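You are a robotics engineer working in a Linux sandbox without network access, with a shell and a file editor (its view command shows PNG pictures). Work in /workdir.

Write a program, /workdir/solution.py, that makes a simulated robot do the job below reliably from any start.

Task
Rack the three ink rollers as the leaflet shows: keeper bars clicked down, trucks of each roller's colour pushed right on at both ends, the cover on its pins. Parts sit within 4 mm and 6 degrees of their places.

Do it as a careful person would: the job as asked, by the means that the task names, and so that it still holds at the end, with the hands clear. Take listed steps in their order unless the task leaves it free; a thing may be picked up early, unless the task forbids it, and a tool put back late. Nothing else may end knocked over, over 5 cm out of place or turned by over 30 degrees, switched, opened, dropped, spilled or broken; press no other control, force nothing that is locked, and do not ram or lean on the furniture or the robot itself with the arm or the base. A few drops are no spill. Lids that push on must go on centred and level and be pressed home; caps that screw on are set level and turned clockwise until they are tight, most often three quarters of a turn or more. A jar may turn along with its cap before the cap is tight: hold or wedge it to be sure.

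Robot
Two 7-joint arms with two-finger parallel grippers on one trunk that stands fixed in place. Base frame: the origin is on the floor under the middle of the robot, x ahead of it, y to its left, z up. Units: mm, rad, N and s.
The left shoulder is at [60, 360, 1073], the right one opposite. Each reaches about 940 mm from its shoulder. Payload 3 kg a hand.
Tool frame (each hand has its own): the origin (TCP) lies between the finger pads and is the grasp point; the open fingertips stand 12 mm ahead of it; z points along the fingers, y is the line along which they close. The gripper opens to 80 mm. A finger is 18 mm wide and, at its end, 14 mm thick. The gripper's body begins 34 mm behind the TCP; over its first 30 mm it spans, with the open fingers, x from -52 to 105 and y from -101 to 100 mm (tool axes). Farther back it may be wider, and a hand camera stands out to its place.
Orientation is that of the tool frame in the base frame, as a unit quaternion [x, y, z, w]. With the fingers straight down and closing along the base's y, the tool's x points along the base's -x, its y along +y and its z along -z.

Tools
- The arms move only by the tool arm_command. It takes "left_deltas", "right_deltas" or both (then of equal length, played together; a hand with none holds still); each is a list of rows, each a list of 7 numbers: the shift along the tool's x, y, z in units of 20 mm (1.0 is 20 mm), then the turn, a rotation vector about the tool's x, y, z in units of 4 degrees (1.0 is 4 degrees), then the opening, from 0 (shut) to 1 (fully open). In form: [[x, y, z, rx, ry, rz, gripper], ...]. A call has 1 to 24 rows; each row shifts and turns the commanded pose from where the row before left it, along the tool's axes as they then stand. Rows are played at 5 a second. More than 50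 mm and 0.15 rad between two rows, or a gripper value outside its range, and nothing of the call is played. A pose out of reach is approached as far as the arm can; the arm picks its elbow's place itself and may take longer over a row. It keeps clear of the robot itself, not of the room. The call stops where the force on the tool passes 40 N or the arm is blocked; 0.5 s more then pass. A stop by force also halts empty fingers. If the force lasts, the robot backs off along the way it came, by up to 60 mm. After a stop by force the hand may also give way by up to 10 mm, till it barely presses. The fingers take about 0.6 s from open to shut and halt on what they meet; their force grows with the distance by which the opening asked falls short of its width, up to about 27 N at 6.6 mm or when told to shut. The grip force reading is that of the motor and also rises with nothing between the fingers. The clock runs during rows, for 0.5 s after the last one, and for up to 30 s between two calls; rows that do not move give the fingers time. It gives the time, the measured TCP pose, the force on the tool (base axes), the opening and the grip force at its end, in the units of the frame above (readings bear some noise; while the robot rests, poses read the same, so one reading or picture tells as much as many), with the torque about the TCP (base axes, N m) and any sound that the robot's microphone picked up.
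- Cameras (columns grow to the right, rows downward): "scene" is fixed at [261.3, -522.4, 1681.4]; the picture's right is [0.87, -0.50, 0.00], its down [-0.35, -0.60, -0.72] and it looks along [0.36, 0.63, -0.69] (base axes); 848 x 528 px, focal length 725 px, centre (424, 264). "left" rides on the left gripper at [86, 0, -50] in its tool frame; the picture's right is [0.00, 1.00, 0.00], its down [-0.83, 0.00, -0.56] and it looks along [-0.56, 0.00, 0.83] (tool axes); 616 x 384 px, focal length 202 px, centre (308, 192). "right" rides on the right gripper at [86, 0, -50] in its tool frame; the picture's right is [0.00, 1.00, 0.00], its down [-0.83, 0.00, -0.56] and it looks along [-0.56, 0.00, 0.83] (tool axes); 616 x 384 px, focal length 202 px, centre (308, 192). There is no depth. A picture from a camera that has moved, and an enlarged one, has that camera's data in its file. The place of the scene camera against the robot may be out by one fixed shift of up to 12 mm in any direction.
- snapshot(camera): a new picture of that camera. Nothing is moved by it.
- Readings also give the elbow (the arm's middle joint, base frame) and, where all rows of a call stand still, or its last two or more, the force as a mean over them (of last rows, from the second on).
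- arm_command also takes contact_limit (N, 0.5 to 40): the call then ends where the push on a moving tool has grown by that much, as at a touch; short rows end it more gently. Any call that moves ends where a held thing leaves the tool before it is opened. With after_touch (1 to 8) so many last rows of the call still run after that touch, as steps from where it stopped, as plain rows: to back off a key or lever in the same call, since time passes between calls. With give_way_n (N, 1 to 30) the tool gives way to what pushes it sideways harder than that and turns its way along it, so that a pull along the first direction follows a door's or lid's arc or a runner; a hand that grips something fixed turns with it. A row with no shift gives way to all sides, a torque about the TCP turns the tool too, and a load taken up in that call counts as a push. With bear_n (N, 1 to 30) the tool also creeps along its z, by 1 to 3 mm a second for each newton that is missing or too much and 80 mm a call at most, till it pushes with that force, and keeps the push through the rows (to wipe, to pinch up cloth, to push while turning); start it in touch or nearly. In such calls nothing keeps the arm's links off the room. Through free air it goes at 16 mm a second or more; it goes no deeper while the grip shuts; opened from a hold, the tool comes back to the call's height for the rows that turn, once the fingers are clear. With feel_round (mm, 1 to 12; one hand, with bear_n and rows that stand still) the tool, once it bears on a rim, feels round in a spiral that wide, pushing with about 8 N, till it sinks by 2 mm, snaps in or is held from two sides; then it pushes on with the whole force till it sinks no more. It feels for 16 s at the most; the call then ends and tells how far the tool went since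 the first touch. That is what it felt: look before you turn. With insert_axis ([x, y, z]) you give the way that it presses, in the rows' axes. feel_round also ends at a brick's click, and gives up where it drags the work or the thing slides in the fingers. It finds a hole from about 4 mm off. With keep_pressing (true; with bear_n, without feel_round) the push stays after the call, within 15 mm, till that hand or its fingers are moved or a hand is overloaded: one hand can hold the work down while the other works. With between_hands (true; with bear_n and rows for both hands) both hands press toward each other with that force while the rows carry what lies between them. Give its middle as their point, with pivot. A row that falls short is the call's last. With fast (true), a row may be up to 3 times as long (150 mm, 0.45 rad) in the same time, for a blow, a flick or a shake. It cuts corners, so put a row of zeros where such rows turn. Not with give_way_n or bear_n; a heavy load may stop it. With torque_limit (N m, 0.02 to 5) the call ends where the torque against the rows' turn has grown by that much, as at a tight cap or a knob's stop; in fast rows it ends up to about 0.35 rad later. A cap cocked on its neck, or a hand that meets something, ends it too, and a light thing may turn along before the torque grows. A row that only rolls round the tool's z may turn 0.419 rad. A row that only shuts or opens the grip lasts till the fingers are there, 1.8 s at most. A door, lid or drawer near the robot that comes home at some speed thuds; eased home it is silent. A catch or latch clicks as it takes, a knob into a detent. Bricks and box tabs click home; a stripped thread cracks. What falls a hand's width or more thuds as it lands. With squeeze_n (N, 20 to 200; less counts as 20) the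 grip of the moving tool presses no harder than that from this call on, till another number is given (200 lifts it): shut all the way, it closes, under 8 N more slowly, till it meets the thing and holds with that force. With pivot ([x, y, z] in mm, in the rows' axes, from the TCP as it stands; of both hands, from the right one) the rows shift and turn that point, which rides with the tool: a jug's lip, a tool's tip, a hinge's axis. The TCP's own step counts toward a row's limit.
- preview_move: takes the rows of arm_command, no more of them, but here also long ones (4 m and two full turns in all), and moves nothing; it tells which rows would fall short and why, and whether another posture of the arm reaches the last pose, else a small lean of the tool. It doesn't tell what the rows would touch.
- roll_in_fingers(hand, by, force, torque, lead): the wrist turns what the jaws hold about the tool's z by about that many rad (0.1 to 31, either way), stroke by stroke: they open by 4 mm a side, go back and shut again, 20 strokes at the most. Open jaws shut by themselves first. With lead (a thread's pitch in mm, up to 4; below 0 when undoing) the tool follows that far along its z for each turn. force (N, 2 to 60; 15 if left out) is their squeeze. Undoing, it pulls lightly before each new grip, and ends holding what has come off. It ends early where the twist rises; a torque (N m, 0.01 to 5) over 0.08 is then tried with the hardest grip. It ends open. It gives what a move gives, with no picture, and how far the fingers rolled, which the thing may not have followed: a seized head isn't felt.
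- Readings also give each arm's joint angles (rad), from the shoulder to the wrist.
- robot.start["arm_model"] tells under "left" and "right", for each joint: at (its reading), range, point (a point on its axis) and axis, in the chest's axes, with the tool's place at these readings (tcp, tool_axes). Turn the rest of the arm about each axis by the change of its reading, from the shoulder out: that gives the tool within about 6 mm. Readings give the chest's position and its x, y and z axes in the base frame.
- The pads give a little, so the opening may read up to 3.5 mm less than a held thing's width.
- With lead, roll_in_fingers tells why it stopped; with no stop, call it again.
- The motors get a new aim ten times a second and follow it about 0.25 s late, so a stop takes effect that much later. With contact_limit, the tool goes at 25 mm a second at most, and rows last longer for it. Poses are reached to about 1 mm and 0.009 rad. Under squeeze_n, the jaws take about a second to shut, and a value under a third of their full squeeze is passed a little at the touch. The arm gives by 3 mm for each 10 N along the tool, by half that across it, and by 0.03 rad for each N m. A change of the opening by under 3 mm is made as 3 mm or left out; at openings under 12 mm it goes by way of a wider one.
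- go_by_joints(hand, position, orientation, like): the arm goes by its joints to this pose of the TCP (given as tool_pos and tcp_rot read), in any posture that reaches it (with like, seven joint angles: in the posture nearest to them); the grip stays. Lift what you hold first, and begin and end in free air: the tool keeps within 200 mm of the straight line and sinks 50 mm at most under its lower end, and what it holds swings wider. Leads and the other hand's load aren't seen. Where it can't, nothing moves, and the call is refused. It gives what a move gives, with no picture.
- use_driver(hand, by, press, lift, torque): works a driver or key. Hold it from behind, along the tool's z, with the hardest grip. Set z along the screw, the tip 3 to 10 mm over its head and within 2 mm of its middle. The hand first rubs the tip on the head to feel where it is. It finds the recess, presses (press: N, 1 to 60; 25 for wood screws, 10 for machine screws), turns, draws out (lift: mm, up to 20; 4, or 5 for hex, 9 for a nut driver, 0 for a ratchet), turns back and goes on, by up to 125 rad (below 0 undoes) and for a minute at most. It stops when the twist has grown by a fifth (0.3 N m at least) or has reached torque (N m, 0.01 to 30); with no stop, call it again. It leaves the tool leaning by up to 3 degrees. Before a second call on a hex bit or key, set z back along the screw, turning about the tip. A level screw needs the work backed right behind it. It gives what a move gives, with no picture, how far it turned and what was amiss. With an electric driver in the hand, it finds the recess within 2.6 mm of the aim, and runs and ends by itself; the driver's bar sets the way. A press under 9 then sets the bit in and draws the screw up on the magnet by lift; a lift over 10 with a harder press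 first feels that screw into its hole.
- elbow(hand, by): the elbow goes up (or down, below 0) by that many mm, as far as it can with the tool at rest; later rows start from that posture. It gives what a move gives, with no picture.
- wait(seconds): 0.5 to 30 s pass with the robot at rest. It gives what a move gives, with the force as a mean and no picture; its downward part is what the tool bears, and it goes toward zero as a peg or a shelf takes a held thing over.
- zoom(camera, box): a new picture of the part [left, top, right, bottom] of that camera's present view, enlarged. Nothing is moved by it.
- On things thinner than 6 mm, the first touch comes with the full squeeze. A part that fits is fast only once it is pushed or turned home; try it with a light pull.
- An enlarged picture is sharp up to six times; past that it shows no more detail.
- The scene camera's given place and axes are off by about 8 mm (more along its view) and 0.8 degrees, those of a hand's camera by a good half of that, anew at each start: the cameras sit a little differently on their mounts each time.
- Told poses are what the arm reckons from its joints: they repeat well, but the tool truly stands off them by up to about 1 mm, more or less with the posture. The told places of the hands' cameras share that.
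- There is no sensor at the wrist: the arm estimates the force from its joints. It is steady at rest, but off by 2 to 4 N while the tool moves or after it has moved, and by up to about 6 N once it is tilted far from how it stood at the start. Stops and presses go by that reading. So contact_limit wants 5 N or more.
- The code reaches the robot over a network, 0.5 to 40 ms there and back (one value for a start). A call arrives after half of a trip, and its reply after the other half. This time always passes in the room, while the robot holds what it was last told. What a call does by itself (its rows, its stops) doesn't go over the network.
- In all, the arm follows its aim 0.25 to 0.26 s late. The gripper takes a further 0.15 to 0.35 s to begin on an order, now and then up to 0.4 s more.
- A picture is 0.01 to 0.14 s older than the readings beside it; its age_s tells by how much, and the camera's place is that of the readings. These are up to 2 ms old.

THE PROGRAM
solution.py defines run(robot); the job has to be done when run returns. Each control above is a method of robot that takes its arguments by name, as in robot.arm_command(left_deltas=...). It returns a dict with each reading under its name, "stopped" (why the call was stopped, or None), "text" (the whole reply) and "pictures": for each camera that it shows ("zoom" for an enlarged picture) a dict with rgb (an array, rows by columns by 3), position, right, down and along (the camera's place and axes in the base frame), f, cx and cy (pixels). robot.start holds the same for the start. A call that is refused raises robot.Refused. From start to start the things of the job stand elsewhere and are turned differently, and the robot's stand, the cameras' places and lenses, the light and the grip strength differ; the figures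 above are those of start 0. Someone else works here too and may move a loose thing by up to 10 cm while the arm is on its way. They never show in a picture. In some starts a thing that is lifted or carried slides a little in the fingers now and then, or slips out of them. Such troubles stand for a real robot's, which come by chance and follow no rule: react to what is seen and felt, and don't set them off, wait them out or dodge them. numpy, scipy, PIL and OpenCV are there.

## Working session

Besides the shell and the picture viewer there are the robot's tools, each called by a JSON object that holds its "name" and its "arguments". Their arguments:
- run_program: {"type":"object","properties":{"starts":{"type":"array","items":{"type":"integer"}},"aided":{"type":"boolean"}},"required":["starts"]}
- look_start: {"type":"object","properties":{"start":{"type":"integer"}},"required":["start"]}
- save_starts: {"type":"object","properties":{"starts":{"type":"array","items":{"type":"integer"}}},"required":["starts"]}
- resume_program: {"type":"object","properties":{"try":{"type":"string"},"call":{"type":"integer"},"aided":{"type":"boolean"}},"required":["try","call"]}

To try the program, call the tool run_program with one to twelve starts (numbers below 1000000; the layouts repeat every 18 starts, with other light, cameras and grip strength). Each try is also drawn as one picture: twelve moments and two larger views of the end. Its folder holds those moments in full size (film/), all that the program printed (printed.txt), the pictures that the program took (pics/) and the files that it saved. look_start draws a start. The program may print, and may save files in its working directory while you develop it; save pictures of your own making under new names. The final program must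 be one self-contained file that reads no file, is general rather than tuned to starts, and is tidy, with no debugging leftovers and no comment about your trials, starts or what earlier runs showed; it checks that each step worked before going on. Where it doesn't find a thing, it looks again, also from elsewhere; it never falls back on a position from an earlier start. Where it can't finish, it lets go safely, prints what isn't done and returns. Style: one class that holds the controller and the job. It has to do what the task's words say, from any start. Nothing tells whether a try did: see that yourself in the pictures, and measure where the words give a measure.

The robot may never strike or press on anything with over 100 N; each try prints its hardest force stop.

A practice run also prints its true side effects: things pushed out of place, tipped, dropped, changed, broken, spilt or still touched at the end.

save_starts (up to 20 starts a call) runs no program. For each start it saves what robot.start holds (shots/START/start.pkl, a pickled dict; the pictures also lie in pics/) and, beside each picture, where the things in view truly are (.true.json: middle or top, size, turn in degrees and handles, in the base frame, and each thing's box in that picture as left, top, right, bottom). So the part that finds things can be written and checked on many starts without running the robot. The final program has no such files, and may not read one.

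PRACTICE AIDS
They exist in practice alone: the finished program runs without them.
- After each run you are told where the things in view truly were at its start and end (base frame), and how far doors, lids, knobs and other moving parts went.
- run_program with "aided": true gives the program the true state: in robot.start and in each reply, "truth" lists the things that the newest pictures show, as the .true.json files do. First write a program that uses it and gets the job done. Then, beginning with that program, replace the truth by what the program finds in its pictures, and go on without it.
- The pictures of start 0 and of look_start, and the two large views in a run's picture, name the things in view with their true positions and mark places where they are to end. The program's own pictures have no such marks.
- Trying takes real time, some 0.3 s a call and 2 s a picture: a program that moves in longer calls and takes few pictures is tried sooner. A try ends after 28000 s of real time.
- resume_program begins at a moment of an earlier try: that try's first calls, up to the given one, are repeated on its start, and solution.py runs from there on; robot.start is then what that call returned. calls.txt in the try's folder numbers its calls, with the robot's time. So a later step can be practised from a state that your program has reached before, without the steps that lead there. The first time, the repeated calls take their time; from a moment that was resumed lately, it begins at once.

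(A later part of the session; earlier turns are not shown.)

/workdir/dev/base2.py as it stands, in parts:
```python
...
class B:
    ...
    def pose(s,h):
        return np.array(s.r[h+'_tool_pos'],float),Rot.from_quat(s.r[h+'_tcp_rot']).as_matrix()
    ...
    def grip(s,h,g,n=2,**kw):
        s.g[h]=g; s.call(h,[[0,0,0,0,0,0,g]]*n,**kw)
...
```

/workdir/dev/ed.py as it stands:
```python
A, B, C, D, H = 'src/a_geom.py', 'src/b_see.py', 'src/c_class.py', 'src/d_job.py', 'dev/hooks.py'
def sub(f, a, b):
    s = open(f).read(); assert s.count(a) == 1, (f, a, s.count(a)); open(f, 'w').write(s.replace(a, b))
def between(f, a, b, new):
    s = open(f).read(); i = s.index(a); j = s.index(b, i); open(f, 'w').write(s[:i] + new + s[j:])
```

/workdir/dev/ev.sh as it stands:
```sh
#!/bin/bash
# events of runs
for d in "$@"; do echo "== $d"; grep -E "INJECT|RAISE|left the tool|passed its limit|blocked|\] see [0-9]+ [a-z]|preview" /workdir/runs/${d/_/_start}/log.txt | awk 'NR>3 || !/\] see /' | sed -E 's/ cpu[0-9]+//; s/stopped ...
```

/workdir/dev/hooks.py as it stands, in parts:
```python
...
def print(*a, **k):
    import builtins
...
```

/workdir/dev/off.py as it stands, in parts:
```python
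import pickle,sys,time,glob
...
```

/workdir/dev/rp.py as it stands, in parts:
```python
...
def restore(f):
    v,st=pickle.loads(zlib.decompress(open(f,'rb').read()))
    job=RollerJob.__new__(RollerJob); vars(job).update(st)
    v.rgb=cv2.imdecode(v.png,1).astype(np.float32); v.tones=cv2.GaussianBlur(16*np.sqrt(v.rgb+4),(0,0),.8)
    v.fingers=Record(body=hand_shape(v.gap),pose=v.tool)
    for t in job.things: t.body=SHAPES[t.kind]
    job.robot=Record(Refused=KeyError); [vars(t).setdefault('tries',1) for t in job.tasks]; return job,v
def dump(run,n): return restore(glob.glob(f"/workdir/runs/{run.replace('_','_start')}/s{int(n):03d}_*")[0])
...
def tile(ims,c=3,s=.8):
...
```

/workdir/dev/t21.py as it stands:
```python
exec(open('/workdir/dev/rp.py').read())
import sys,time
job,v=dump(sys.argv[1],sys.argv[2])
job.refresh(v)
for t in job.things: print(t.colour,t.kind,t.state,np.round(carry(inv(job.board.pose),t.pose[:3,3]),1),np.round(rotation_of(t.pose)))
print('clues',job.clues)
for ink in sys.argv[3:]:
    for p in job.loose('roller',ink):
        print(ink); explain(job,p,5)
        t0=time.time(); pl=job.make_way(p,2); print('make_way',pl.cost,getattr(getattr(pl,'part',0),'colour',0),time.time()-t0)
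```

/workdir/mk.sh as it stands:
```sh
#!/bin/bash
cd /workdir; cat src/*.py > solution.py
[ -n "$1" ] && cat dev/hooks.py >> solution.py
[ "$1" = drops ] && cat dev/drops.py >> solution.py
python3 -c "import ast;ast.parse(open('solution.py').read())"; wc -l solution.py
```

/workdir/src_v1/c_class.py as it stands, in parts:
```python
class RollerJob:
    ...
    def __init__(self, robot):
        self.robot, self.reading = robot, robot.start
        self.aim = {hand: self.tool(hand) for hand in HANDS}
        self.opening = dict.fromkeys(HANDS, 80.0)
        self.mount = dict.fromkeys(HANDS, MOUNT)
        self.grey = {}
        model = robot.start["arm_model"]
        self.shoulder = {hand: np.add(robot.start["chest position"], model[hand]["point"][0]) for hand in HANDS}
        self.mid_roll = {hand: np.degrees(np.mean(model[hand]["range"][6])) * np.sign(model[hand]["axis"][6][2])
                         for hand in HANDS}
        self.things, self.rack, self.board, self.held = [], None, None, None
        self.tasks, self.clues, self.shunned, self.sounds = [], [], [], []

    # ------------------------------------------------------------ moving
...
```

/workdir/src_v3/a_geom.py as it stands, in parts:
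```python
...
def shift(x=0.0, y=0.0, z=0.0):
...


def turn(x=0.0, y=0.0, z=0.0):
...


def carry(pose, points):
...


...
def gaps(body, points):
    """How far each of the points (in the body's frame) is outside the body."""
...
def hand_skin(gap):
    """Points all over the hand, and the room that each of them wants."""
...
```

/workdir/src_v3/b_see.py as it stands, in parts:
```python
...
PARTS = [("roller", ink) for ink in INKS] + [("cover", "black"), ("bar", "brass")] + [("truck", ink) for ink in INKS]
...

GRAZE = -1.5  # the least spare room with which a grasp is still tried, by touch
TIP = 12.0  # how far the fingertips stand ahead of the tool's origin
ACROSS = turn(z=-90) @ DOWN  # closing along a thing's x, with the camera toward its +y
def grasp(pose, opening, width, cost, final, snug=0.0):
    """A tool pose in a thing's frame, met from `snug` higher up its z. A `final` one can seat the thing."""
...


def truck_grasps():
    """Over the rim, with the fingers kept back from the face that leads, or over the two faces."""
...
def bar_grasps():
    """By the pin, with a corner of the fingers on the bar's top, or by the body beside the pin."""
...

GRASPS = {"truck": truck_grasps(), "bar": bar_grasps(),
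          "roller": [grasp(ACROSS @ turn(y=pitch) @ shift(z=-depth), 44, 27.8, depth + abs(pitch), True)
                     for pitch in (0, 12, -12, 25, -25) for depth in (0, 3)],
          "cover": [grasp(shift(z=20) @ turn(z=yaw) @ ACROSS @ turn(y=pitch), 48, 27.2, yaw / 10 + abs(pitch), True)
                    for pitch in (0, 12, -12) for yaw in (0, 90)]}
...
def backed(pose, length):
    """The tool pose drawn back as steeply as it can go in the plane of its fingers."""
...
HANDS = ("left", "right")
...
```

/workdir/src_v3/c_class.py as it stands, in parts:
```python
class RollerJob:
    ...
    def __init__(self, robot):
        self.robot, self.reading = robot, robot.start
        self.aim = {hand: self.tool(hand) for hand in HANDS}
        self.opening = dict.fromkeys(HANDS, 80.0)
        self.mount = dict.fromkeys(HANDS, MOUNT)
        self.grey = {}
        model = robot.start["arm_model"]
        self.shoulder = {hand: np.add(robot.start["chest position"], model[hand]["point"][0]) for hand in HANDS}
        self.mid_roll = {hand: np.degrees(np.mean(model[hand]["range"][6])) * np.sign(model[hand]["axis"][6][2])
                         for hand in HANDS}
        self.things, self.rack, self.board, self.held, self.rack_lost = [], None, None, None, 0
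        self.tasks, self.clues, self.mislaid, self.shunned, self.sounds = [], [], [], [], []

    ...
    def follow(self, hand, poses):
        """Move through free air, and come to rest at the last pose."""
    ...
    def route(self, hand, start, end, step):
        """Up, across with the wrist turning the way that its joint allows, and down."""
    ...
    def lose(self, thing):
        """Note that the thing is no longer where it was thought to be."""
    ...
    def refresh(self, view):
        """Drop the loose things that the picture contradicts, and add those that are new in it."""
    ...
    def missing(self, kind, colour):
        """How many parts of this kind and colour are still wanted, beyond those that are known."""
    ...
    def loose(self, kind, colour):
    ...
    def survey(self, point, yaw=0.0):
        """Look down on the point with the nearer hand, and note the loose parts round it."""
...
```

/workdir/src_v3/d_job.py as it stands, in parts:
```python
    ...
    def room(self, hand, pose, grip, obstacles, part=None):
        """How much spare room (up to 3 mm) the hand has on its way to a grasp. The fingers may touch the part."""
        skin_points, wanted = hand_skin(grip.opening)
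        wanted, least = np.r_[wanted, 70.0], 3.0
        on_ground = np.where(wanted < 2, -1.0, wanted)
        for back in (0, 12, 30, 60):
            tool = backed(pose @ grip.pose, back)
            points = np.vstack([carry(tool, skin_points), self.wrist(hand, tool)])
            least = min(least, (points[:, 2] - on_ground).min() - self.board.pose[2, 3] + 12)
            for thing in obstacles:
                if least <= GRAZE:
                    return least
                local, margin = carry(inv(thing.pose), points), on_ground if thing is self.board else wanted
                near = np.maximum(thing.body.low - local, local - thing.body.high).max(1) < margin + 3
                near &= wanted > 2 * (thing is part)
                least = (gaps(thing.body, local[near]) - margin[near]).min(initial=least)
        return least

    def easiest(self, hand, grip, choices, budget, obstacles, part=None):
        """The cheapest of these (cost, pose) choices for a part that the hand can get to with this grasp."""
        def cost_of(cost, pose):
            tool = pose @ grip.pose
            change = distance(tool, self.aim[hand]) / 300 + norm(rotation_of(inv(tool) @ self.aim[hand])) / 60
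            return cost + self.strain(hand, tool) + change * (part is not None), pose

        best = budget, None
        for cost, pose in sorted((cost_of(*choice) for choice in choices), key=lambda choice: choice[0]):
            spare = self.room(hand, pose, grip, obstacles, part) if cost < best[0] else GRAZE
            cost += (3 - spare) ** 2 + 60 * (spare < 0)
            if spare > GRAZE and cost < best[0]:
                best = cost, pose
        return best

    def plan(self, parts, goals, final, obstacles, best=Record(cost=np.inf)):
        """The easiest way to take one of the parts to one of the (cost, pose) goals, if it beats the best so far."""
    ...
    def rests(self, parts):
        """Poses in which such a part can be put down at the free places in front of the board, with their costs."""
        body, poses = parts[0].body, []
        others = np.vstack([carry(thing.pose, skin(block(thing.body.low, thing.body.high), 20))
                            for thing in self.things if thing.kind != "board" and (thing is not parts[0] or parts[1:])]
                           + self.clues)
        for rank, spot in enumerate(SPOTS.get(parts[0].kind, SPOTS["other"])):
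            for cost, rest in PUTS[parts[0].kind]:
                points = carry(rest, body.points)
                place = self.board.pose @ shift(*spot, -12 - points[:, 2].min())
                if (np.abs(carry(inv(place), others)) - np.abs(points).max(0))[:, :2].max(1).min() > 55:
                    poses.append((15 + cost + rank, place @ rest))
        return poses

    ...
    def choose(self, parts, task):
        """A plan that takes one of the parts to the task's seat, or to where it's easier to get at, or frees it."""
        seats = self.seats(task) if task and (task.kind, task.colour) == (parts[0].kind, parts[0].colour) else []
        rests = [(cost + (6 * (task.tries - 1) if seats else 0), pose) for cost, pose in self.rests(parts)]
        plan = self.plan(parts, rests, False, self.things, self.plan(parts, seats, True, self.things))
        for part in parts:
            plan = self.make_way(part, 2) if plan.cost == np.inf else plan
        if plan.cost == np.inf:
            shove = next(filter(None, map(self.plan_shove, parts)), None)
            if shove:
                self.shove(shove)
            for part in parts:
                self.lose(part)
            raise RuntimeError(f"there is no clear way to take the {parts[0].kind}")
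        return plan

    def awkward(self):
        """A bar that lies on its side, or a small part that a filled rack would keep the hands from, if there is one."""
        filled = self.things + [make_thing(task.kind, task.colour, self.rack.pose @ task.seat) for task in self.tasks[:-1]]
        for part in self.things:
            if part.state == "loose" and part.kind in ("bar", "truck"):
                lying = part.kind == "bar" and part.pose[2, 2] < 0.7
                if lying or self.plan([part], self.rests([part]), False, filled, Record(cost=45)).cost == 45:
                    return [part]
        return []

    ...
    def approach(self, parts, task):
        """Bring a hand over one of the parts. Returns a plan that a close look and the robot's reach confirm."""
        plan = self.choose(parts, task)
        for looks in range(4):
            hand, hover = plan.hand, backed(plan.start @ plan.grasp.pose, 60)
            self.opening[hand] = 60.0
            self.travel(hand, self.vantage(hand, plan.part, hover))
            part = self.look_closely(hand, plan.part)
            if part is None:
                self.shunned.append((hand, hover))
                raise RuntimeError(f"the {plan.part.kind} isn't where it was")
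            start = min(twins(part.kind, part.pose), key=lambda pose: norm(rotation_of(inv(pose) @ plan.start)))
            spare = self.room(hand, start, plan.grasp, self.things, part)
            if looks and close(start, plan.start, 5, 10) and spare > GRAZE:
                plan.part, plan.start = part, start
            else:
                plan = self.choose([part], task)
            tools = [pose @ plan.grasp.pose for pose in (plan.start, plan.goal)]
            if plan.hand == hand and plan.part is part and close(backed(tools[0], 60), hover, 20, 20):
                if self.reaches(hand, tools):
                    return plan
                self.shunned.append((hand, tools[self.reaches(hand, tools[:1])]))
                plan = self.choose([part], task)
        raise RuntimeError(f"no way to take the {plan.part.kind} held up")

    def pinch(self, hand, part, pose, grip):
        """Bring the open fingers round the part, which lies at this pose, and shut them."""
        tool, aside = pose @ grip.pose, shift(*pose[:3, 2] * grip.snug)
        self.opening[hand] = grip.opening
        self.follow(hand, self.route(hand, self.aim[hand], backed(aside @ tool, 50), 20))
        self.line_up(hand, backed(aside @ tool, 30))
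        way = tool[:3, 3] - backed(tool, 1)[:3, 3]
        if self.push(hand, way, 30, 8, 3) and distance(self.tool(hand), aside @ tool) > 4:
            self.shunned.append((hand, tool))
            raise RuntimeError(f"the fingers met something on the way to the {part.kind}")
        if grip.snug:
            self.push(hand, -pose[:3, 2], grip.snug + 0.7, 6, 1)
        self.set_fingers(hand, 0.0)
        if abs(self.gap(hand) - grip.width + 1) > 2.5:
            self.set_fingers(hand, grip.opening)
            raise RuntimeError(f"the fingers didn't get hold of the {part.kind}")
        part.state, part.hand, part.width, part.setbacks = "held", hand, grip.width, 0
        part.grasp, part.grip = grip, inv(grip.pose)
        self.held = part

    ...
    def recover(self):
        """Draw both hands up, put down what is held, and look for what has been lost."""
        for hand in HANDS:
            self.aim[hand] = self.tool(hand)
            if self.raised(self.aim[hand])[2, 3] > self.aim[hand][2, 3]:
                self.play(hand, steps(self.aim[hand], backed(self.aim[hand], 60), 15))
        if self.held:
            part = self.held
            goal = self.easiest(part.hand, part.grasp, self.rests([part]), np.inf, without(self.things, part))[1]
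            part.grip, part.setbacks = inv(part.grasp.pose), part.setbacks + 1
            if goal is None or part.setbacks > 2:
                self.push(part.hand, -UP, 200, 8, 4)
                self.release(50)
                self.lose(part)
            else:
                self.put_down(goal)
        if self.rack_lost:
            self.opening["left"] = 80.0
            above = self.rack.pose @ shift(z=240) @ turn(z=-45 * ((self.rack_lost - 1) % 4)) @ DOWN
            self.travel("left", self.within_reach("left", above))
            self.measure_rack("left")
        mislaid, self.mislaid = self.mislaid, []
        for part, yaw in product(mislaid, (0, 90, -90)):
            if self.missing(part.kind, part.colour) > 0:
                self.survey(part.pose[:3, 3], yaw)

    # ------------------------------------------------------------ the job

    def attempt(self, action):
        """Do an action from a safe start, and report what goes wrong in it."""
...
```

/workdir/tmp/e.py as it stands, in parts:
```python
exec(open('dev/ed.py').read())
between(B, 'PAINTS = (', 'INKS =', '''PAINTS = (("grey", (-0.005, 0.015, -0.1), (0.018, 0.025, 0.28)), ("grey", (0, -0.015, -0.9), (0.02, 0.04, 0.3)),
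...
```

```bash
cd /workdir && export OMP_NUM_THREADS=1 && ls runs/031_start128/ | head -30; ls runs/031_start128/pics | sed -n 1,60p | tr '\n' ' '; python3 - <<'E'
exec(open('/workdir/dev/rp.py').read())
ims=[]
for r,n in (('031_128',5),('031_128',6),('031_132',17),('031_132',23)):
    job,v=dump(r,n); ims.append(v.rgb.astype('u1'))
tile(ims,2,1.25)
E
```

```text
calls.txt
film
film.png
log.txt
o001_see.jpg
o002_see.jpg
o003_see.jpg
o004_see.jpg
o005_see.jpg
o006_see.jpg
o007_see.jpg
o008_see.jpg
o009_see.jpg
o010_see.jpg
o011_see.jpg
o012_see.jpg
o013_see.jpg
o014_see.jpg
o015_see.jpg
o016_see.jpg
o017_see.jpg
o018_see.jpg
o019_see.jpg
o020_see.jpg
o021_see.jpg
pics
printed.txt
s001_see.pkl
s002_see.pkl
s003_see.pkl
000_left.json 000_left.png 000_right.json 000_right.png 000_scene.json 000_scene.png 004_zoom.json 004_zoom.png 006_zoom.json 006_zoom.png 007_zoom.json 007_zoom.png 010_zoom.json 010_zoom.png 011_zoom.json 011_zoom.png 013_zoom.json 013_zoom.png 017_zoom.json 017_zoom.png 021_zoom.json 021_zoom.png 022_zoom.json 022_zoom.png 024_zoom.json 024_zoom.png 025_zoom.json 025_zoom.png 026_zoom.json 026_zoom.png 029_zoom.json 029_zoom.png 034_zoom.json 034_zoom.png 037_zoom.json 037_zoom.png 040_zoom.json 040_zoom.png 065_zoom.json 065_zoom.png 079_zoom.json 079_zoom.png 095_zoom.json 095_zoom.png 110_zoom.json 110_zoom.png 121_zoom.json 121_zoom.png 135_zoom.json 135_zoom.png 147_zoom.json 147_zoom.png 161_zoom.json 161_zoom.png 172_zoom.json 172_zoom.png 185_zoom.json 185_zoom.png 196_zoom.json 196_zoom.png 
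```

View /workdir/tmp/a.png

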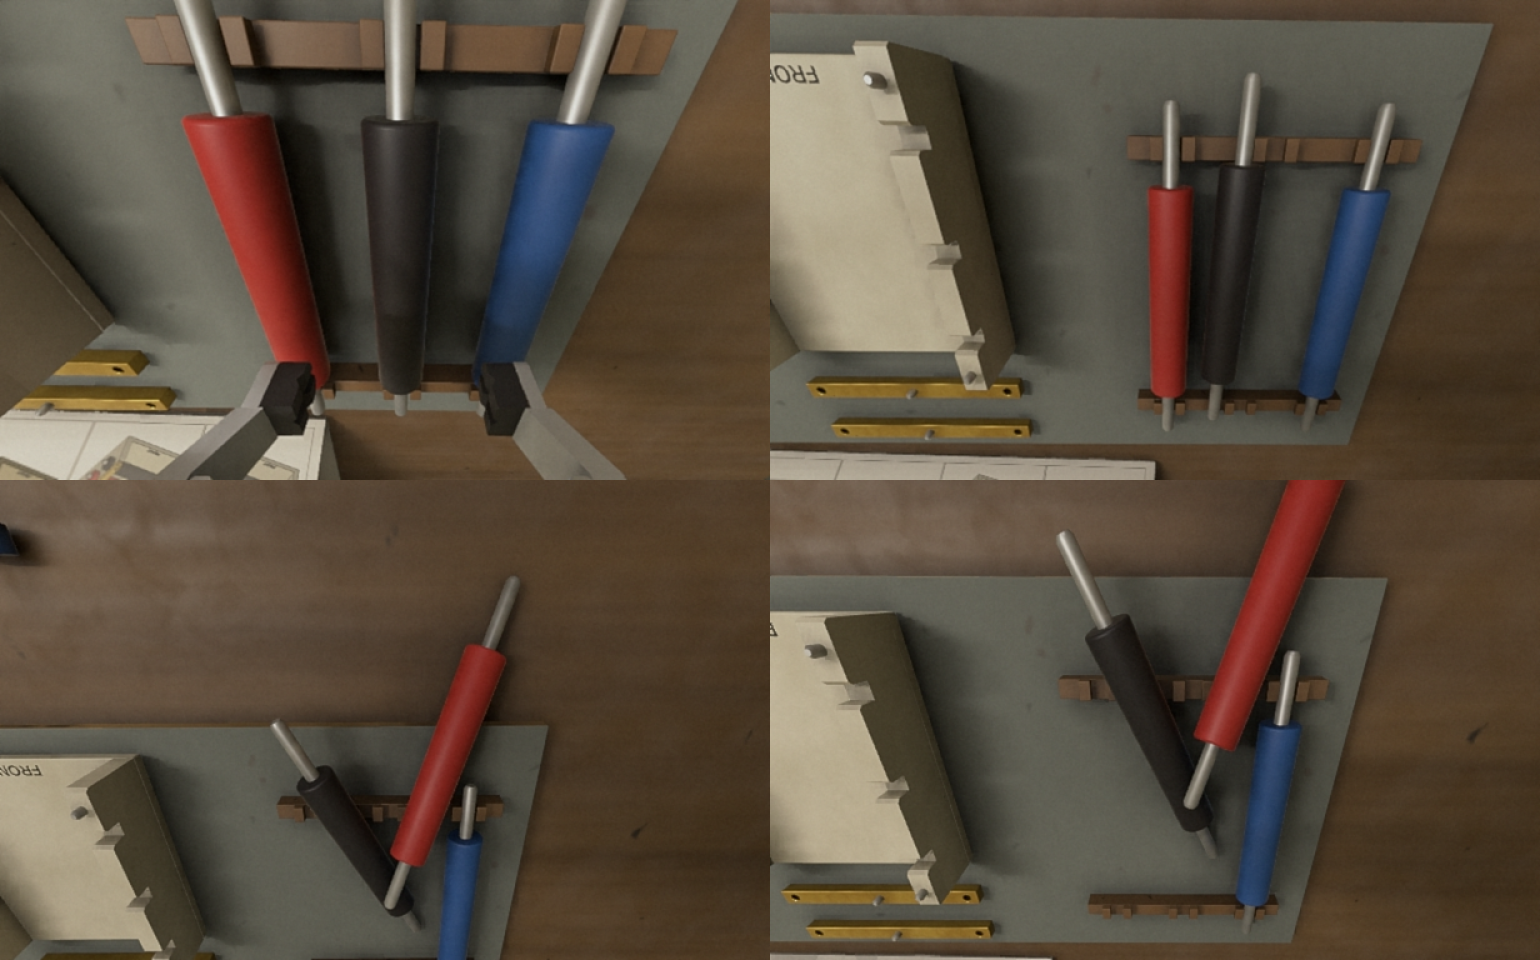

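```bash
cd /workdir && export OMP_NUM_THREADS=1 && cat dev/t18.py && python3 - <<'E'
exec(open('dev/ed.py').read())
sub(B,'''GRASPS = {"truck": truck_grasps(), "bar": bar_grasps(),
          "roller": [grasp(ACROSS @ turn(y=pitch) @ shift(z=-depth), 44, 27.8, depth + abs(pitch), True)
                     for pitch in (0, 12, -12, 25, -25) for depth in (0, 3)],
''','''def roller_grasps():
    """By the middle or, where that is crowded, with the very ends of the fingers or nearer to one end."""
    return [grasp(shift(y=y) @ ACROSS @ turn(y=pitch) @ shift(z=-depth), opening, 27.8,
                  depth + abs(pitch) + (44 - opening) + abs(y) / 2, y == 0)
            for y, pitch in [(0, 0), (0, 12), (0, -12), (0, 25), (0, -25), (30, 0), (-30, 0), (55, 0), (-55, 0)]
            for depth, opening in ((0, 44), (3, 44), (3, 34), (7, 33))]


GRASPS = {"truck": truck_grasps(), "bar": bar_grasps(), "roller": roller_grasps(),
''')
sub(D,'''                if (np.abs(carry(inv(place), others)) - np.abs(points).max(0))[:, :2].max(1).min() > 55:
                    poses.append((15 + cost + rank, place @ rest))
''','''                free = (np.abs(carry(inv(place), others)) - np.abs(points).max(0))[:, :2].max(1).min()
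                if free > 20:
                    poses.append((15 + cost + rank + (free < 55) * (80 - free), place @ rest))
''')
sub(D,'''                lying = part.kind == "bar" and part.pose[2, 2] < 0.7
                if lying or self.plan([part], self.rests([part]), False, filled, Record(cost=45)).cost == 45:
                    return [part]
''','''                rests, lying = self.rests([part]), part.kind == "bar" and part.pose[2, 2] < 0.7
                hard = Record(cost=30 + min((cost for cost, _ in rests), default=0))
                if rests and (lying or self.plan([part], rests, False, filled, hard) is hard):
                    return [part]
''')
sub(D,'''                self.survey(part.pose[:3, 3], yaw)

''','''                self.survey(part.pose[:3, 3], yaw)
        if all(self.missing(*part) <= 0 for part in PARTS):
            self.clues = []

''')
E
./mk.sh; python3 dev/t21.py 031_128 6 black red | tail -14; python3 dev/t21.py 031_132 23 black red | tail -16
```

```text
# map of resting poses without a plan, per kind, at the stage when the kind is handled
exec(open('dev/t6.py').read().split("if __name__")[0])
WORLD={}
def case(kind,seed):
    rng=np.random.default_rng(seed); n=[20,23,27,28,30,32,33][seed%7]
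    if n not in WORLD: WORLD[n]=world(n)
    d,V,job=WORLD[n]; R=job.rack.pose; job.shunned=[]; job.clues=[]; job.mislaid=[]; job.tasks=task_list(INKS)
    old=[make_thing(*w) for w in pickle.load(open(f'data/w{n}.pkl','rb'))[2:]]
    job.things=[job.rack,job.board]+[t for t in old if t.kind in('leaflet','cover')]
    k={'roller':rng.integers(0,3),'bar':rng.integers(3,5),'truck':rng.integers(5,11),'cover':11}[kind]
    for t in job.tasks[:k]: t.thing=make_thing(t.kind,t.colour,R@t.seat,'seated'); job.things.append(t.thing)
    task=job.tasks[k]
    if kind=='roller': job.things+=[t for t in old if t.kind=='roller' and INKS.index(t.colour)>k]+[make_thing('bar','brass',R@shift(x)) for x in(130,175)]
    if k==3: job.things.append(make_thing('bar','brass',R@shift(175)))
    if kind=='cover': job.things=[t for t in job.things if t.kind!='cover']
    t=make_thing(kind,task.colour,None)
    P0=np.vstack([skin(s,4) if not s[2].any() else np.vstack([ring(s[2].argmin(),s[0]+f*s[1]*(1-s[2]),(s[1]*s[2]).max(),12)[:,:3] for f in np.linspace(-1,1,int(s[1].max()/2)+2)]) for s in t.body.solids])
    while 1:
        x,y=rng.uniform(-220,240),rng.uniform(-260,260)
        yaw=rng.uniform(0,360) if kind=='truck' or rng.random()<.4 else rng.choice([0,90,180,270])+rng.normal()*8
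        rest={'truck':[shift(z=14),shift(z=7)@turn(x=90)],'roller':[shift(z=14)],'cover':[np.eye(4)],'bar':[np.eye(4),shift(-6,0,7)@turn(y=90),shift(6,0,7)@turn(y=-90)]}[kind]
        t.pose=R@shift(x,y)@turn(z=yaw)@rest[rng.integers(len(rest))]
        t.pose[2,3]+=job.ground(t.pose[:3,3])-job.board.pose[2,3]
        P=carry(t.pose,P0)
        if all(gaps(o.body,carry(inv(o.pose),P)).min()>(-1 if o.kind=='board' else .5) for o in job.things): break
    job.things.append(t); return job,task,t
def desc(job,t):
    p=inv(job.rack.pose)@t.pose
    return f"{t.kind}({p[0,3]:.0f},{p[1,3]:.0f} ax{np.degrees(np.arctan2(p[1,1],p[0,1]))%180:.0f} "+(f"pin{p[:3,2].round().astype(int)})" if t.kind=='bar' else 'flat)' if abs(p[2,1])>.7 else ')')
if __name__=='__main__':
    kind=sys.argv[1]; bad=0; N=eval(sys.argv[2])
    for seed in N:
        job,task,t=case(kind,seed); out=[]
        ft=job.__class__.fingertips
        def tips(p,w,l): job.way=w*l; return ft(job,p,w,l)
        def pull(s): t.pose=shift(*job.way)@t.pose; out.append(f'{s.hand} top{s.on_top} tilt{angle(-UP,s.tool[:3,2]):.0f} {job.way[:2].round()} {norm(s.stroke):.0f}')
        job.shove=pull; job.fingertips=tips; d=desc(job,t); ok=False; t0=time.time()
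        for k in range(3):
            try: job.choose([t],task); ok=True; break
            except RuntimeError:
                job.things.append(t); job.clues=[]
                if len(out)<=k: break
        bad+=not ok
        if out or not ok: print(seed,'ok' if ok else 'BAD',f'x{job.rack.pose[0,3]:.0f}',task.name,d,*out,round(time.time()-t0),flush=True)
    print(kind,bad,'of',len(N))
1732 solution.py
room -3.0 floor strain 8.9 tilt 36 yaw -5 g8 left goal 18.2
room -3.1 red roller strain 4.0 tilt 16 yaw -1 g31 left goal 15.0
room -3.5 red roller strain 4.0 tilt 16 yaw -1 g23 left goal 15.0
room -3.6 floor strain 9.0 tilt 36 yaw 2 g4 left goal 18.2
room -3.6 floor strain 10.2 tilt 41 yaw -9 g19 left goal 21.2
make_way inf 0 3.5198428630828857
red
18 rests
room -2.6 floor strain 11.3 tilt 36 yaw -176 g4 left goal 18.2
room -2.6 floor strain 8.9 tilt 36 yaw 4 g8 left goal 18.2
room -2.9 black roller strain 4.0 tilt 16 yaw -0 g31 left goal 15.0
room -2.9 black roller strain 7.3 tilt 16 yaw -180 g35 left goal 15.0
room -3.2 black roller strain 4.0 tilt 16 yaw -0 g23 left goal 15.0
make_way inf 0 3.290900468826294
black
6 rests
room 3.0 floor strain 2.5 tilt 10 yaw 24 g23 left goal 62.4
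room 3.0 floor strain 2.5 tilt 10 yaw -156 g27 left goal 62.4
room 3.0 floor strain 3.3 tilt 13 yaw 24 g28 left goal 62.6
room 3.0 floor strain 2.5 tilt 10 yaw 24 g29 left goal 62.6
room 3.0 floor strain 2.5 tilt 10 yaw 24 g30 left goal 62.6
make_way 35.427447179233454 red 0.3956460952758789
red
12 rests
room 3.0 floor strain 4.1 tilt 16 yaw -19 g20 left goal 15.0
room 3.0 floor strain 3.5 tilt 14 yaw -20 g21 left goal 15.0
room 3.0 floor strain 3.5 tilt 14 yaw -20 g22 left goal 15.0
room 3.0 floor strain 3.5 tilt 14 yaw -20 g23 left goal 15.0
room 3.0 floor strain 3.5 tilt 14 yaw -20 g28 left goal 15.0
make_way 66.31597147806912 blue 0.10756373405456543
```

```bash
cd /workdir && export OMP_NUM_THREADS=1 && python3 - <<'E'
exec(open('/workdir/dev/rp.py').read())
job,v=dump('031_128',6); job.refresh(v)
p=job.loose('roller','black')[0]; r=job.loose('roller','red')[0]
for depth,op in ((7,33),(7,31),(8,31)):
  g=grasp(ACROSS@shift(z=-depth),op,27.8,0,True)
  print(depth,op)
  for s in (8,16,20,25,30,34,43):
    for sg in (1,-1):
        pose=p.pose@turn(y=s*sg)
        pts=carry(pose@g.pose,hand_skin(op)[0]); w=hand_skin(op)[1]
        print('  ',s*sg,*[f"{gaps(t.body,carry(inv(t.pose),pts[m])).min():6.1f}" for t in (r,job.board,job.rack) for m in (w<2,w>2)],round(job.room('left',pose,g,job.things,p),1),end=' |')
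    print()
E
```

```text
7 33
   8   -4.3   32.0   11.8   45.9  124.5   70.8 -5.3 |   -8   -6.7   20.8   11.9   46.1  115.8   55.7 -7.7 |
   16   -2.9   37.5    7.7   30.9  128.8   81.6 -3.9 |   -16  -12.1   15.3    7.8   31.1  111.4   44.6 -13.1 |
   20   -1.5   40.2    5.7   23.3  131.2   88.0 -2.5 |   -20  -12.3   12.6    5.8   23.5  109.6   38.1 -13.3 |
   25    0.6   43.5    3.4   13.8  134.4   96.6 -9.1 |   -25  -12.5    9.4    3.4   14.0  107.8   28.8 -13.5 |
   30    3.0   46.8    1.1    4.4  136.2  105.6 -14.7 |   -30  -12.5    6.4    1.2    4.5  106.4   18.9 -13.5 |
   34    5.0   49.1   -0.5   -3.1  137.1  113.0 -5.6 |   -34  -12.5    3.9   -0.5   -3.0  105.6   14.2 -5.5 |
   43    9.8   54.1   -4.0   -4.4  139.7  130.0 -9.7 |   -43  -12.1   -1.2   -4.0   -4.6  104.8    9.3 -9.7 |
7 31
   8   -3.3   32.0   12.0   45.9  125.5   70.8 -4.3 |   -8   -6.3   20.8   12.0   46.1  116.8   55.7 -7.3 |
   16   -2.1   37.5    8.0   30.9  129.8   81.6 -3.1 |   -16  -11.3   15.3    8.0   31.1  112.4   44.6 -12.3 |
   20   -0.9   40.2    6.1   23.3  132.1   88.0 -1.9 |   -20  -11.8   12.6    6.1   23.5  110.6   38.1 -12.8 |
   25    1.0   43.5    3.8   13.8  135.3   96.6 -9.1 |   -25  -12.7    9.4    3.9   14.0  108.7   28.8 -13.7 |
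   30    3.3   46.8    1.6    4.4  137.0  105.6 -14.7 |   -30  -12.5    6.4    1.7    4.5  107.2   18.9 -13.5 |
   34    5.2   49.1    0.0   -3.1  137.9  113.0 -5.6 |   -34  -12.6    3.9    0.0   -3.0  106.4   14.2 -5.5 |
   43    9.8   54.1   -3.3   -4.4  140.4  130.0 -9.7 |   -43  -12.6   -1.2   -3.3   -4.6  105.5    9.3 -9.7 |
8 31
   8   -3.1   33.0   12.9   46.9  125.7   71.0 -4.1 |   -8   -5.4   21.8   13.0   47.1  116.6   55.6 -6.4 |
   16   -1.5   38.5    9.0   31.9  130.0   82.2 -2.5 |   -16  -10.7   16.3    9.0   32.1  112.1   44.6 -11.7 |
   20   -0.1   41.2    7.0   24.3  132.5   88.6 -1.6 |   -20  -12.4   13.6    7.1   24.5  110.2   38.1 -13.4 |
   25    1.9   44.5    4.7   14.7  135.7   97.3 -8.1 |   -25  -13.1   10.4    4.8   14.9  108.3   28.9 -14.1 |
   30    4.2   47.8    2.5    5.2  137.5  106.4 -14.0 |   -30  -12.2    7.4    2.6    5.4  106.7   18.8 -13.2 |
   34    6.2   50.1    0.8   -2.3  138.5  113.8 -4.8 |   -34  -13.5    4.9    0.9   -2.1  105.8   13.6 -4.6 |
   43   10.8   55.1   -2.6   -5.1  141.1  130.9 -9.0 |   -43  -12.5   -0.2   -2.5   -5.3  104.8    8.6 -9.0 |
```

```bash
cd /workdir && export OMP_NUM_THREADS=1 && python3 - <<'E'
exec(open('dev/ed.py').read())
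sub(B,'((0, 44), (3, 44), (3, 34), (7, 33))','((0, 44), (3, 44), (3, 34), (7, 31))')
sub(B,'GRAZE = -1.5  # the least spare room with which a grasp is still tried, by touch','GRAZE = -1.5  # the least spare room with which a grasp is still tried by touch, while there is a choice')
sub(C,'''        self.things, self.rack, self.board, self.held, self.rack_lost = [], None, None, None, 0
''','''        self.things, self.rack, self.board, self.held = [], None, None, None
        self.rack_lost, self.graze = 0, GRAZE
''')
sub(D,'if least <= GRAZE:','if least <= self.graze:')
sub(D,'if cost < best[0] else GRAZE','if cost < best[0] else self.graze')
sub(D,'if spare > GRAZE and cost','if spare > self.graze and cost')
sub(D,'and spare > GRAZE:','and spare > self.graze:')
sub(D,'''            for part in parts:
                self.lose(part)
            raise RuntimeError(f"there is no clear way to take''','''            for part in parts:
                self.lose(part)
            self.graze = max(self.graze + GRAZE, 4 * GRAZE)
            raise RuntimeError(f"there is no clear way to take''')
sub(D,'''        self.opening[hand] = grip.opening
        self.follow(hand, self.route(hand, self.aim[hand], backed(aside''','''        self.opening[hand], self.graze = grip.opening, GRAZE
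        self.follow(hand, self.route(hand, self.aim[hand], backed(aside''')
E
sed -i 's/job.robot=Record(Refused=KeyError);/job.robot=Record(Refused=KeyError); vars(job).setdefault("graze",GRAZE);/' dev/rp.py
./mk.sh dev; grep -nE "^ *(6[0-9]) " runs/031_start128/calls.txt | cut -c1-120; grep -E "^ *(1[67][0-9]) " runs/031_start132/calls.txt | cut -c1-60 | tr '\n' ';'
```

```text
1827 solution.py
60:60 110.7 s arm_command
61:61 112.0 s arm_command
62:62 113.8 s arm_command
63:63 113.8 s zoom
64:64 125.3 s arm_command
65:65 126.5 s arm_command
66:66 127.4 s arm_command
67:67 128.3 s arm_command
68:68 129.3 s arm_command
69:69 130.2 s arm_command
160 301.4 s arm_command;161 302.3 s arm_command;162 303.2 s arm_command;163 304.1 s arm_command;164 305.1 s arm_command;165 306.2 s arm_command;166 307.1 s arm_command;167 308.0 s arm_command;168 310.7 s arm_command;169 312.4 s arm_command;170 314.0 s arm_command;171 316.7 s arm_command;172 318.8 s arm_command;173 320.4 s arm_command;174 322.9 s arm_command;175 322.9 s zoom;176 329.5 s arm_command;177 329.6 s zoom;178 333.7 s arm_command;179 333.7 s zoom;
```

{"name": "resume_program", "arguments": {"try": "runs/031_start128", "call": 62, "aided": true}}

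```text
start 128: the program ran to its end; ended at 123 s after 5 calls; force stops 0; side effects: none; picture: runs/032_start128/film.png
truly, at the start (base frame, mm): black ink roller middle [697.0, 484.0, 773.0], turned 0.0 degrees; black roller truck middle [771.0, -15.0, 766.0], turned -90.0 degrees; black roller truck middle [824.0, -65.0, 766.0], turned -90.0 degrees; red ink roller middle [697.0, 424.0, 773.0], turned 0.0 degrees; red roller truck middle [771.0, -65.0, 766.0], turned -90.0 degrees; red roller truck middle [824.0, -115.0, 766.0], turned -90.0 degrees; blue ink roller middle [697.0, 544.0, 773.0], turned 0.0 degrees; blue roller truck middle [771.0, -115.0, 766.0], turned -90.0 degrees; blue roller truck middle [799.0, 87.0, 766.0], turned 175.0 degrees; dust cover middle [642.0, -70.0, 774.0], turned -90.0 degrees; keeper bar middle [782.0, 210.0, 762.0], turned 0.0 degrees; keeper bar middle [827.0, 210.0, 762.0], turned 0.0 degrees; roller rack middle [652.0, 210.0, 789.0], turned -90.0 degrees; roller board middle [697.0, 210.0, 757.0], turned -90.0 degrees; roller leaflet middle [972.0, 198.0, 873.0], turned -92.0 degrees
truly, at the end (base frame, mm): black ink roller middle [685.0, 465.0, 773.0], turned -1.0 degrees; black roller truck middle [771.0, -15.0, 766.0], turned -90.0 degrees; black roller truck middle [824.0, -65.0, 766.0], turned -90.0 degrees; red ink roller middle [697.0, 424.0, 773.0], turned 0.0 degrees; red roller truck middle [771.0, -65.0, 766.0], turned -90.0 degrees; red roller truck middle [824.0, -115.0, 766.0], turned -90.0 degrees; blue ink roller middle [697.0, 544.0, 773.0], turned 0.0 degrees; blue roller truck middle [771.0, -115.0, 766.0], turned -90.0 degrees; blue roller truck middle [442.0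, 74.0, 754.0], turned 180.0 degrees; dust cover middle [642.0, -70.0, 774.0], turned -90.0 degrees; keeper bar middle [782.0, 210.0, 762.0], turned 0.0 degrees; keeper bar middle [827.0, 210.0, 762.0], turned 0.0 degrees; roller rack middle [652.0, 210.0, 789.0], turned -90.0 degrees
Giving up: 'left'. (0 setbacks)
Not done: the whole job. (0 setbacks)
time 123 cpu 1 (0 setbacks)
```

{"name": "resume_program", "arguments": {"try": "runs/031_start132", "call": 174, "aided": true}}

```text
start 132: the program ran to its end; ended at 332 s after 5 calls; force stops 0; side effects: none; picture: runs/033_start132/film.png
truly, at the start (base frame, mm): black ink roller middle [647.0, 434.0, 773.0], turned 0.0 degrees; black roller truck middle [753.0, -3.0, 766.0], turned 174.0 degrees; black roller truck middle [775.0, -128.0, 767.0], turned -149.0 degrees; red ink roller middle [647.0, 374.0, 773.0], turned 0.0 degrees; red roller truck middle [722.0, -101.0, 766.0], turned 20.0 degrees; red roller truck middle [776.0, -165.0, 766.0], turned -90.0 degrees; blue ink roller middle [647.0, 494.0, 773.0], turned 0.0 degrees; blue roller truck middle [723.0, -165.0, 766.0], turned -90.0 degrees; blue roller truck middle [787.0, -12.0, 766.0], turned 30.0 degrees; dust cover middle [592.0, -120.0, 774.0], turned -90.0 degrees; keeper bar middle [732.0, 160.0, 762.0], turned 0.0 degrees; keeper bar middle [777.0, 160.0, 762.0], turned 0.0 degrees; roller rack middle [602.0, 160.0, 789.0], turned -90.0 degrees; roller board middle [647.0, 160.0, 757.0], turned -90.0 degrees
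truly, at the end (base frame, mm): black ink roller middle [582.0, 414.0, 778.0], turned 24.0 degrees; black roller truck middle [753.0, -3.0, 766.0], turned 173.0 degrees; black roller truck middle [775.0, -128.0, 766.0], turned -157.0 degrees; red ink roller middle [512.0, 473.0, 773.0], turned -20.0 degrees; red roller truck middle [722.0, -101.0, 766.0], turned 20.0 degrees; red roller truck middle [393.0, -153.0, 754.0], turned 180.0 degrees; blue ink roller middle [647.0, 494.0, 773.0], turned 0.0 degrees; blue roller truck middle [723.0, -165.0, 766.0], turned -90.0 degrees; blue roller truck middle [386.0, 206.0, 754.0], turned -179.0 degrees; dust cover middle [592.0, -120.0, 774.0], turned -90.0 degrees; keeper bar middle [732.0, 160.0, 762.0], turned 0.0 degrees; keeper bar middle [777.0, 160.0, 762.0], turned 0.0 degrees; roller rack middle [602.0, 160.0, 789.0], turned -90.0 degrees
Giving up: 'left'. (0 setbacks)
Not done: the whole job. (0 setbacks)
time 332 cpu 1 (0 setbacks)
```

```bash
cd /workdir && tail -25 dev/hooks.py
```

```text
    n = _draw(s, v, [t for t in s.things if t.state == 'loose'], 'see')
    _p(s, 'see', n, *[f"{t.colour} {t.kind} {carry(inv(s.rack.pose), t.pose[:3, 3])} {_truth(s, t)};" for t in r])
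_wrap('refresh', _rf)
def _ch(s, r, *a):
    tl = [p @ r.grasp.pose for p in (r.start, r.goal)]
    _p(s, 'plan', r.part.colour, r.part.kind, r.hand, 'final' if r.final else 'stage', f"cost {r.cost:.1f} g{[g is r.grasp for g in GRASPS[r.part.kind]].index(True)}",
       *[f"{t[:3, 3]} yaw {s.heading(r.hand, t)[0]:.0f} tilt {angle(-UP, t[:3, 2]):.0f}" for t in tl])
_wrap('choose', _ch)
_wrap('pinch', lambda s, r, h, *a: _p(s, 'pinched', s.gap(h)))
_wrap('measure_held', lambda s, r: _p(s, 'held', _draw(s, s.last, [s.held], 'held'), f"{s.share:.2f}", _six(s.held.grip @ s.held.grasp.pose), _truth(s, s.held)))
_wrap('measure_rack', lambda s, r, h, *a: _p(s, 'rack', _draw(s, s.last, [s.rack], 'rack'), f"{s.share:.2f} moved {r:.1f}", _truth(s, s.rack)))
_wrap('drive_home', lambda s, r, t: _p(s, 'drive', t.name, r, (s.held.pose - s.rack.pose @ t.seat)[:3, 3], s.reading[s.held.hand + '_force']))
_wrap('offset_from_seat', lambda s, r, t: _p(s, 'offset', _draw(s, s.last, [t.thing], 'seat'), f"{s.share:.2f}", None if r is None else _six(r), _truth(s, t.thing)))
_wrap('put_down', lambda s, r, g: _p(s, 'put down'))
_wrap('travel', lambda s, r, h, p: abs(s.reading[h + '_joint angles'][2]) > .8 and _p(s, '   joints', h, np.array(s.reading[h + '_joint angles'])))
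_wrap('lose', before=lambda s, t: _p(s, 'lose', t.colour, t.kind, t.pose[:3, 3]))
for _n in ('advance', 'move_out', 'get_ready', 'recover', 'press_on', 'survey'): _wrap(_n)
_wrap('run', lambda s, r: print(f"time {s.reading['time_s']:.0f} cpu {_t.process_time():.0f}"))
_said = []
def print(*a, **k):
    import builtins
    if 'file' in k: return builtins.print(*a, **k)
    if a[0].startswith('Setback'): return _said.append(a[0])
    builtins.print(*a, f'({len(_said)} setbacks)', **k)
_wrap('shove', before=lambda s, p: _p(s, 'SHOVE', p.hand, 'top' if p.on_top else 'behind', carry(inv(s.rack.pose), p.tool[:3, 3]), f"tilt {angle(-UP, p.tool[:3, 2]):.0f}", p.stroke))
```

```bash
cd /workdir && cat >> dev/hooks.py <<'E'
_run0 = run
def run(robot):
    for h in HANDS:
        if h not in robot.start.setdefault('pictures', {}): robot.start['pictures'][h] = robot.snapshot(camera=h)['pictures'][h]
    _run0(robot)
E
./mk.sh dev
```

```text
1832 solution.py
```

{"name": "resume_program", "arguments": {"try": "runs/031_start128", "call": 62, "aided": true}}

```text
start 128: the program ran to its end; ended at 1096 s after 533 calls; force stops 0; side effects: rr black truck1 on the floor; picture: runs/034_start128/film.png
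truly, at the start (base frame, mm): black ink roller middle [697.0, 484.0, 773.0], turned 0.0 degrees; black roller truck middle [771.0, -15.0, 766.0], turned -90.0 degrees; black roller truck middle [824.0, -65.0, 766.0], turned -90.0 degrees; red ink roller middle [697.0, 424.0, 773.0], turned 0.0 degrees; red roller truck middle [771.0, -65.0, 766.0], turned -90.0 degrees; red roller truck middle [824.0, -115.0, 766.0], turned -90.0 degrees; blue ink roller middle [697.0, 544.0, 773.0], turned 0.0 degrees; blue roller truck middle [771.0, -115.0, 766.0], turned -90.0 degrees; blue roller truck middle [799.0, 87.0, 766.0], turned 175.0 degrees; dust cover middle [642.0, -70.0, 774.0], turned -90.0 degrees; keeper bar middle [782.0, 210.0, 762.0], turned 0.0 degrees; keeper bar middle [827.0, 210.0, 762.0], turned 0.0 degrees; roller rack middle [652.0, 210.0, 789.0], turned -90.0 degrees; roller board middle [697.0, 210.0, 757.0], turned -90.0 degrees; roller leaflet middle [972.0, 198.0, 873.0], turned -92.0 degrees
truly, at the end (base frame, mm): black ink roller middle [596.0, 209.0, 808.0], turned -90.0 degrees; black roller truck middle [21.0, 263.0, 14.0], turned -34.0 degrees; black roller truck middle [596.0, 307.0, 807.0], turned -90.0 degrees; red ink roller middle [652.0, 210.0, 808.0], turned -90.0 degrees; red roller truck middle [653.0, 307.0, 807.0], turned -90.0 degrees; red roller truck middle [825.0, -115.0, 766.0], turned -90.0 degrees; blue ink roller middle [708.0, 211.0, 808.0], turned -90.0 degrees; blue roller truck middle [772.0, -115.0, 766.0], turned -90.0 degrees; blue roller truck middle [708.0, 308.0, 807.0], turned -90.0 degrees; dust cover middle [642.0, -70.0, 774.0], turned -90.0 degrees; keeper bar middle [652.0, 293.0, 829.0],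 turned 90.0 degrees; keeper bar middle [652.0, 126.0, 829.0], turned -90.0 degrees; roller rack middle [652.0, 210.0, 789.0], turned -90.0 degrees
Giving up: the right black truck is nowhere to be seen. (9 setbacks)
Not done: the right black truck, the right red truck, the right blue truck, the cover. (9 setbacks)
time 1096 cpu 181 (9 setbacks)
```

{"name": "resume_program", "arguments": {"try": "runs/031_start132", "call": 174, "aided": true}}

```text
start 132: the program ran to its end; ended at 1218 s after 575 calls; force stops 0; side effects: none; picture: runs/035_start132/film.png
truly, at the start (base frame, mm): black ink roller middle [647.0, 434.0, 773.0], turned 0.0 degrees; black roller truck middle [753.0, -3.0, 766.0], turned 174.0 degrees; black roller truck middle [775.0, -128.0, 767.0], turned -149.0 degrees; red ink roller middle [647.0, 374.0, 773.0], turned 0.0 degrees; red roller truck middle [722.0, -101.0, 766.0], turned 20.0 degrees; red roller truck middle [776.0, -165.0, 766.0], turned -90.0 degrees; blue ink roller middle [647.0, 494.0, 773.0], turned 0.0 degrees; blue roller truck middle [723.0, -165.0, 766.0], turned -90.0 degrees; blue roller truck middle [787.0, -12.0, 766.0], turned 30.0 degrees; dust cover middle [592.0, -120.0, 774.0], turned -90.0 degrees; keeper bar middle [732.0, 160.0, 762.0], turned 0.0 degrees; keeper bar middle [777.0, 160.0, 762.0], turned 0.0 degrees; roller rack middle [602.0, 160.0, 789.0], turned -90.0 degrees; roller board middle [647.0, 160.0, 757.0], turned -90.0 degrees
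truly, at the end (base frame, mm): black ink roller middle [546.0, 161.0, 808.0], turned -90.0 degrees; black roller truck middle [546.0, 258.0, 807.0], turned 90.0 degrees; black roller truck middle [547.0, 62.0, 807.0], turned -90.0 degrees; red ink roller middle [602.0, 161.0, 808.0], turned -90.0 degrees; red roller truck middle [602.0, 62.0, 807.0], turned 90.0 degrees; red roller truck middle [602.0, 257.0, 807.0], turned -90.0 degrees; blue ink roller middle [658.0, 161.0, 808.0], turned -90.0 degrees; blue roller truck middle [659.0, 62.0, 807.0], turned -90.0 degrees; blue roller truck middle [658.0, 257.0, 807.0], turned -90.0 degrees; dust cover middle [603.0, 159.0, 844.0], turned -90.0 degrees; keeper bar middle [602.0, 243.0, 829.0], turned 90.0 degrees; keeper bar middle [602.0, 76.0, 829.0], turned -90.0 degrees; roller rack middle [602.0, 160.0, 789.0], turned -90.0 degrees
The rollers are racked and covered. (3 setbacks)
time 1218 cpu 75 (3 setbacks)
```

```bash
cd /workdir; W=170 dev/ev.sh 034_128 035_132 | head -70
```

```text
== 034_128
[199s] R choose there is no clear way to take the roller
[204s] see 4 black roller [35 256 21] err[1 -1. 0];
[224s] ! row 5 (left hand): the held thing left the tool; the commanded pose is now the measured one None
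[228s] see 6 black roller [35 250 21] err[1 -1 0];
[257s] R choose there is no clear way to take the roller
[262s] see 7 black roller [35 255 21] err[1 -1 0];
[479s] ! row 14 (left hand): the held thing left the tool; the commanded pose is now the measured one None
[487s] see 29 black truck [122 -0 7] err[2. -1 0];
[516s] R put_down something lies where the truck was to be put down
[548s] ! row 8 (left hand): the held thing left the tool; the commanded pose is now the measured one None
[554s] see 32 black truck [-199 -38 -4] err[1. -1 0]; blue truck [-208 -135 3. ] err[0 -0 0];
[638s] see 35 black truck [-211 -35 2] err[-0 -1 0];
[652s] ! row 18 (left hand): the held thing left the tool; the commanded pose is now the measured one None
[887s] see 59 black truck [25 -57 26] err[82. -156 -27];
[887s] R choose there is no clear way to take the truck
[918s] see 60 black truck [-25 -66. 26] err[31 -165 -27];
[918s] R choose there is no clear way to take the truck
== 035_132
[404s] see 9 red truck [-209 -313 2] err[0 -0 0];
[410s] see 10 blue truck [-215 46 2] err[0 0 0];
[412s] see 11 red roller [-93 310. 32. ] err[-3 -3 11];
[476s] see 23 black roller [-15 251 19] err[5 -2 -6];
[561s] R advance the roller isn't where it was
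[566s] see 31 red roller [-95 321. 19] err[1. 0 -0];
[734s] ! row 7 (left hand): the held thing left the tool; the commanded pose is now the measured one None
[740s] see 49 black truck [176 -78 6] err[1 -0 -0];
[762s] ! row 11 (left hand): the held thing left the tool; the commanded pose is now the measured one None
[768s] see 51 black truck [131 -131. 7] err[1 0 0];
[852s] see 55 black truck [-214 -126. 1] err[0 0. -0];
```

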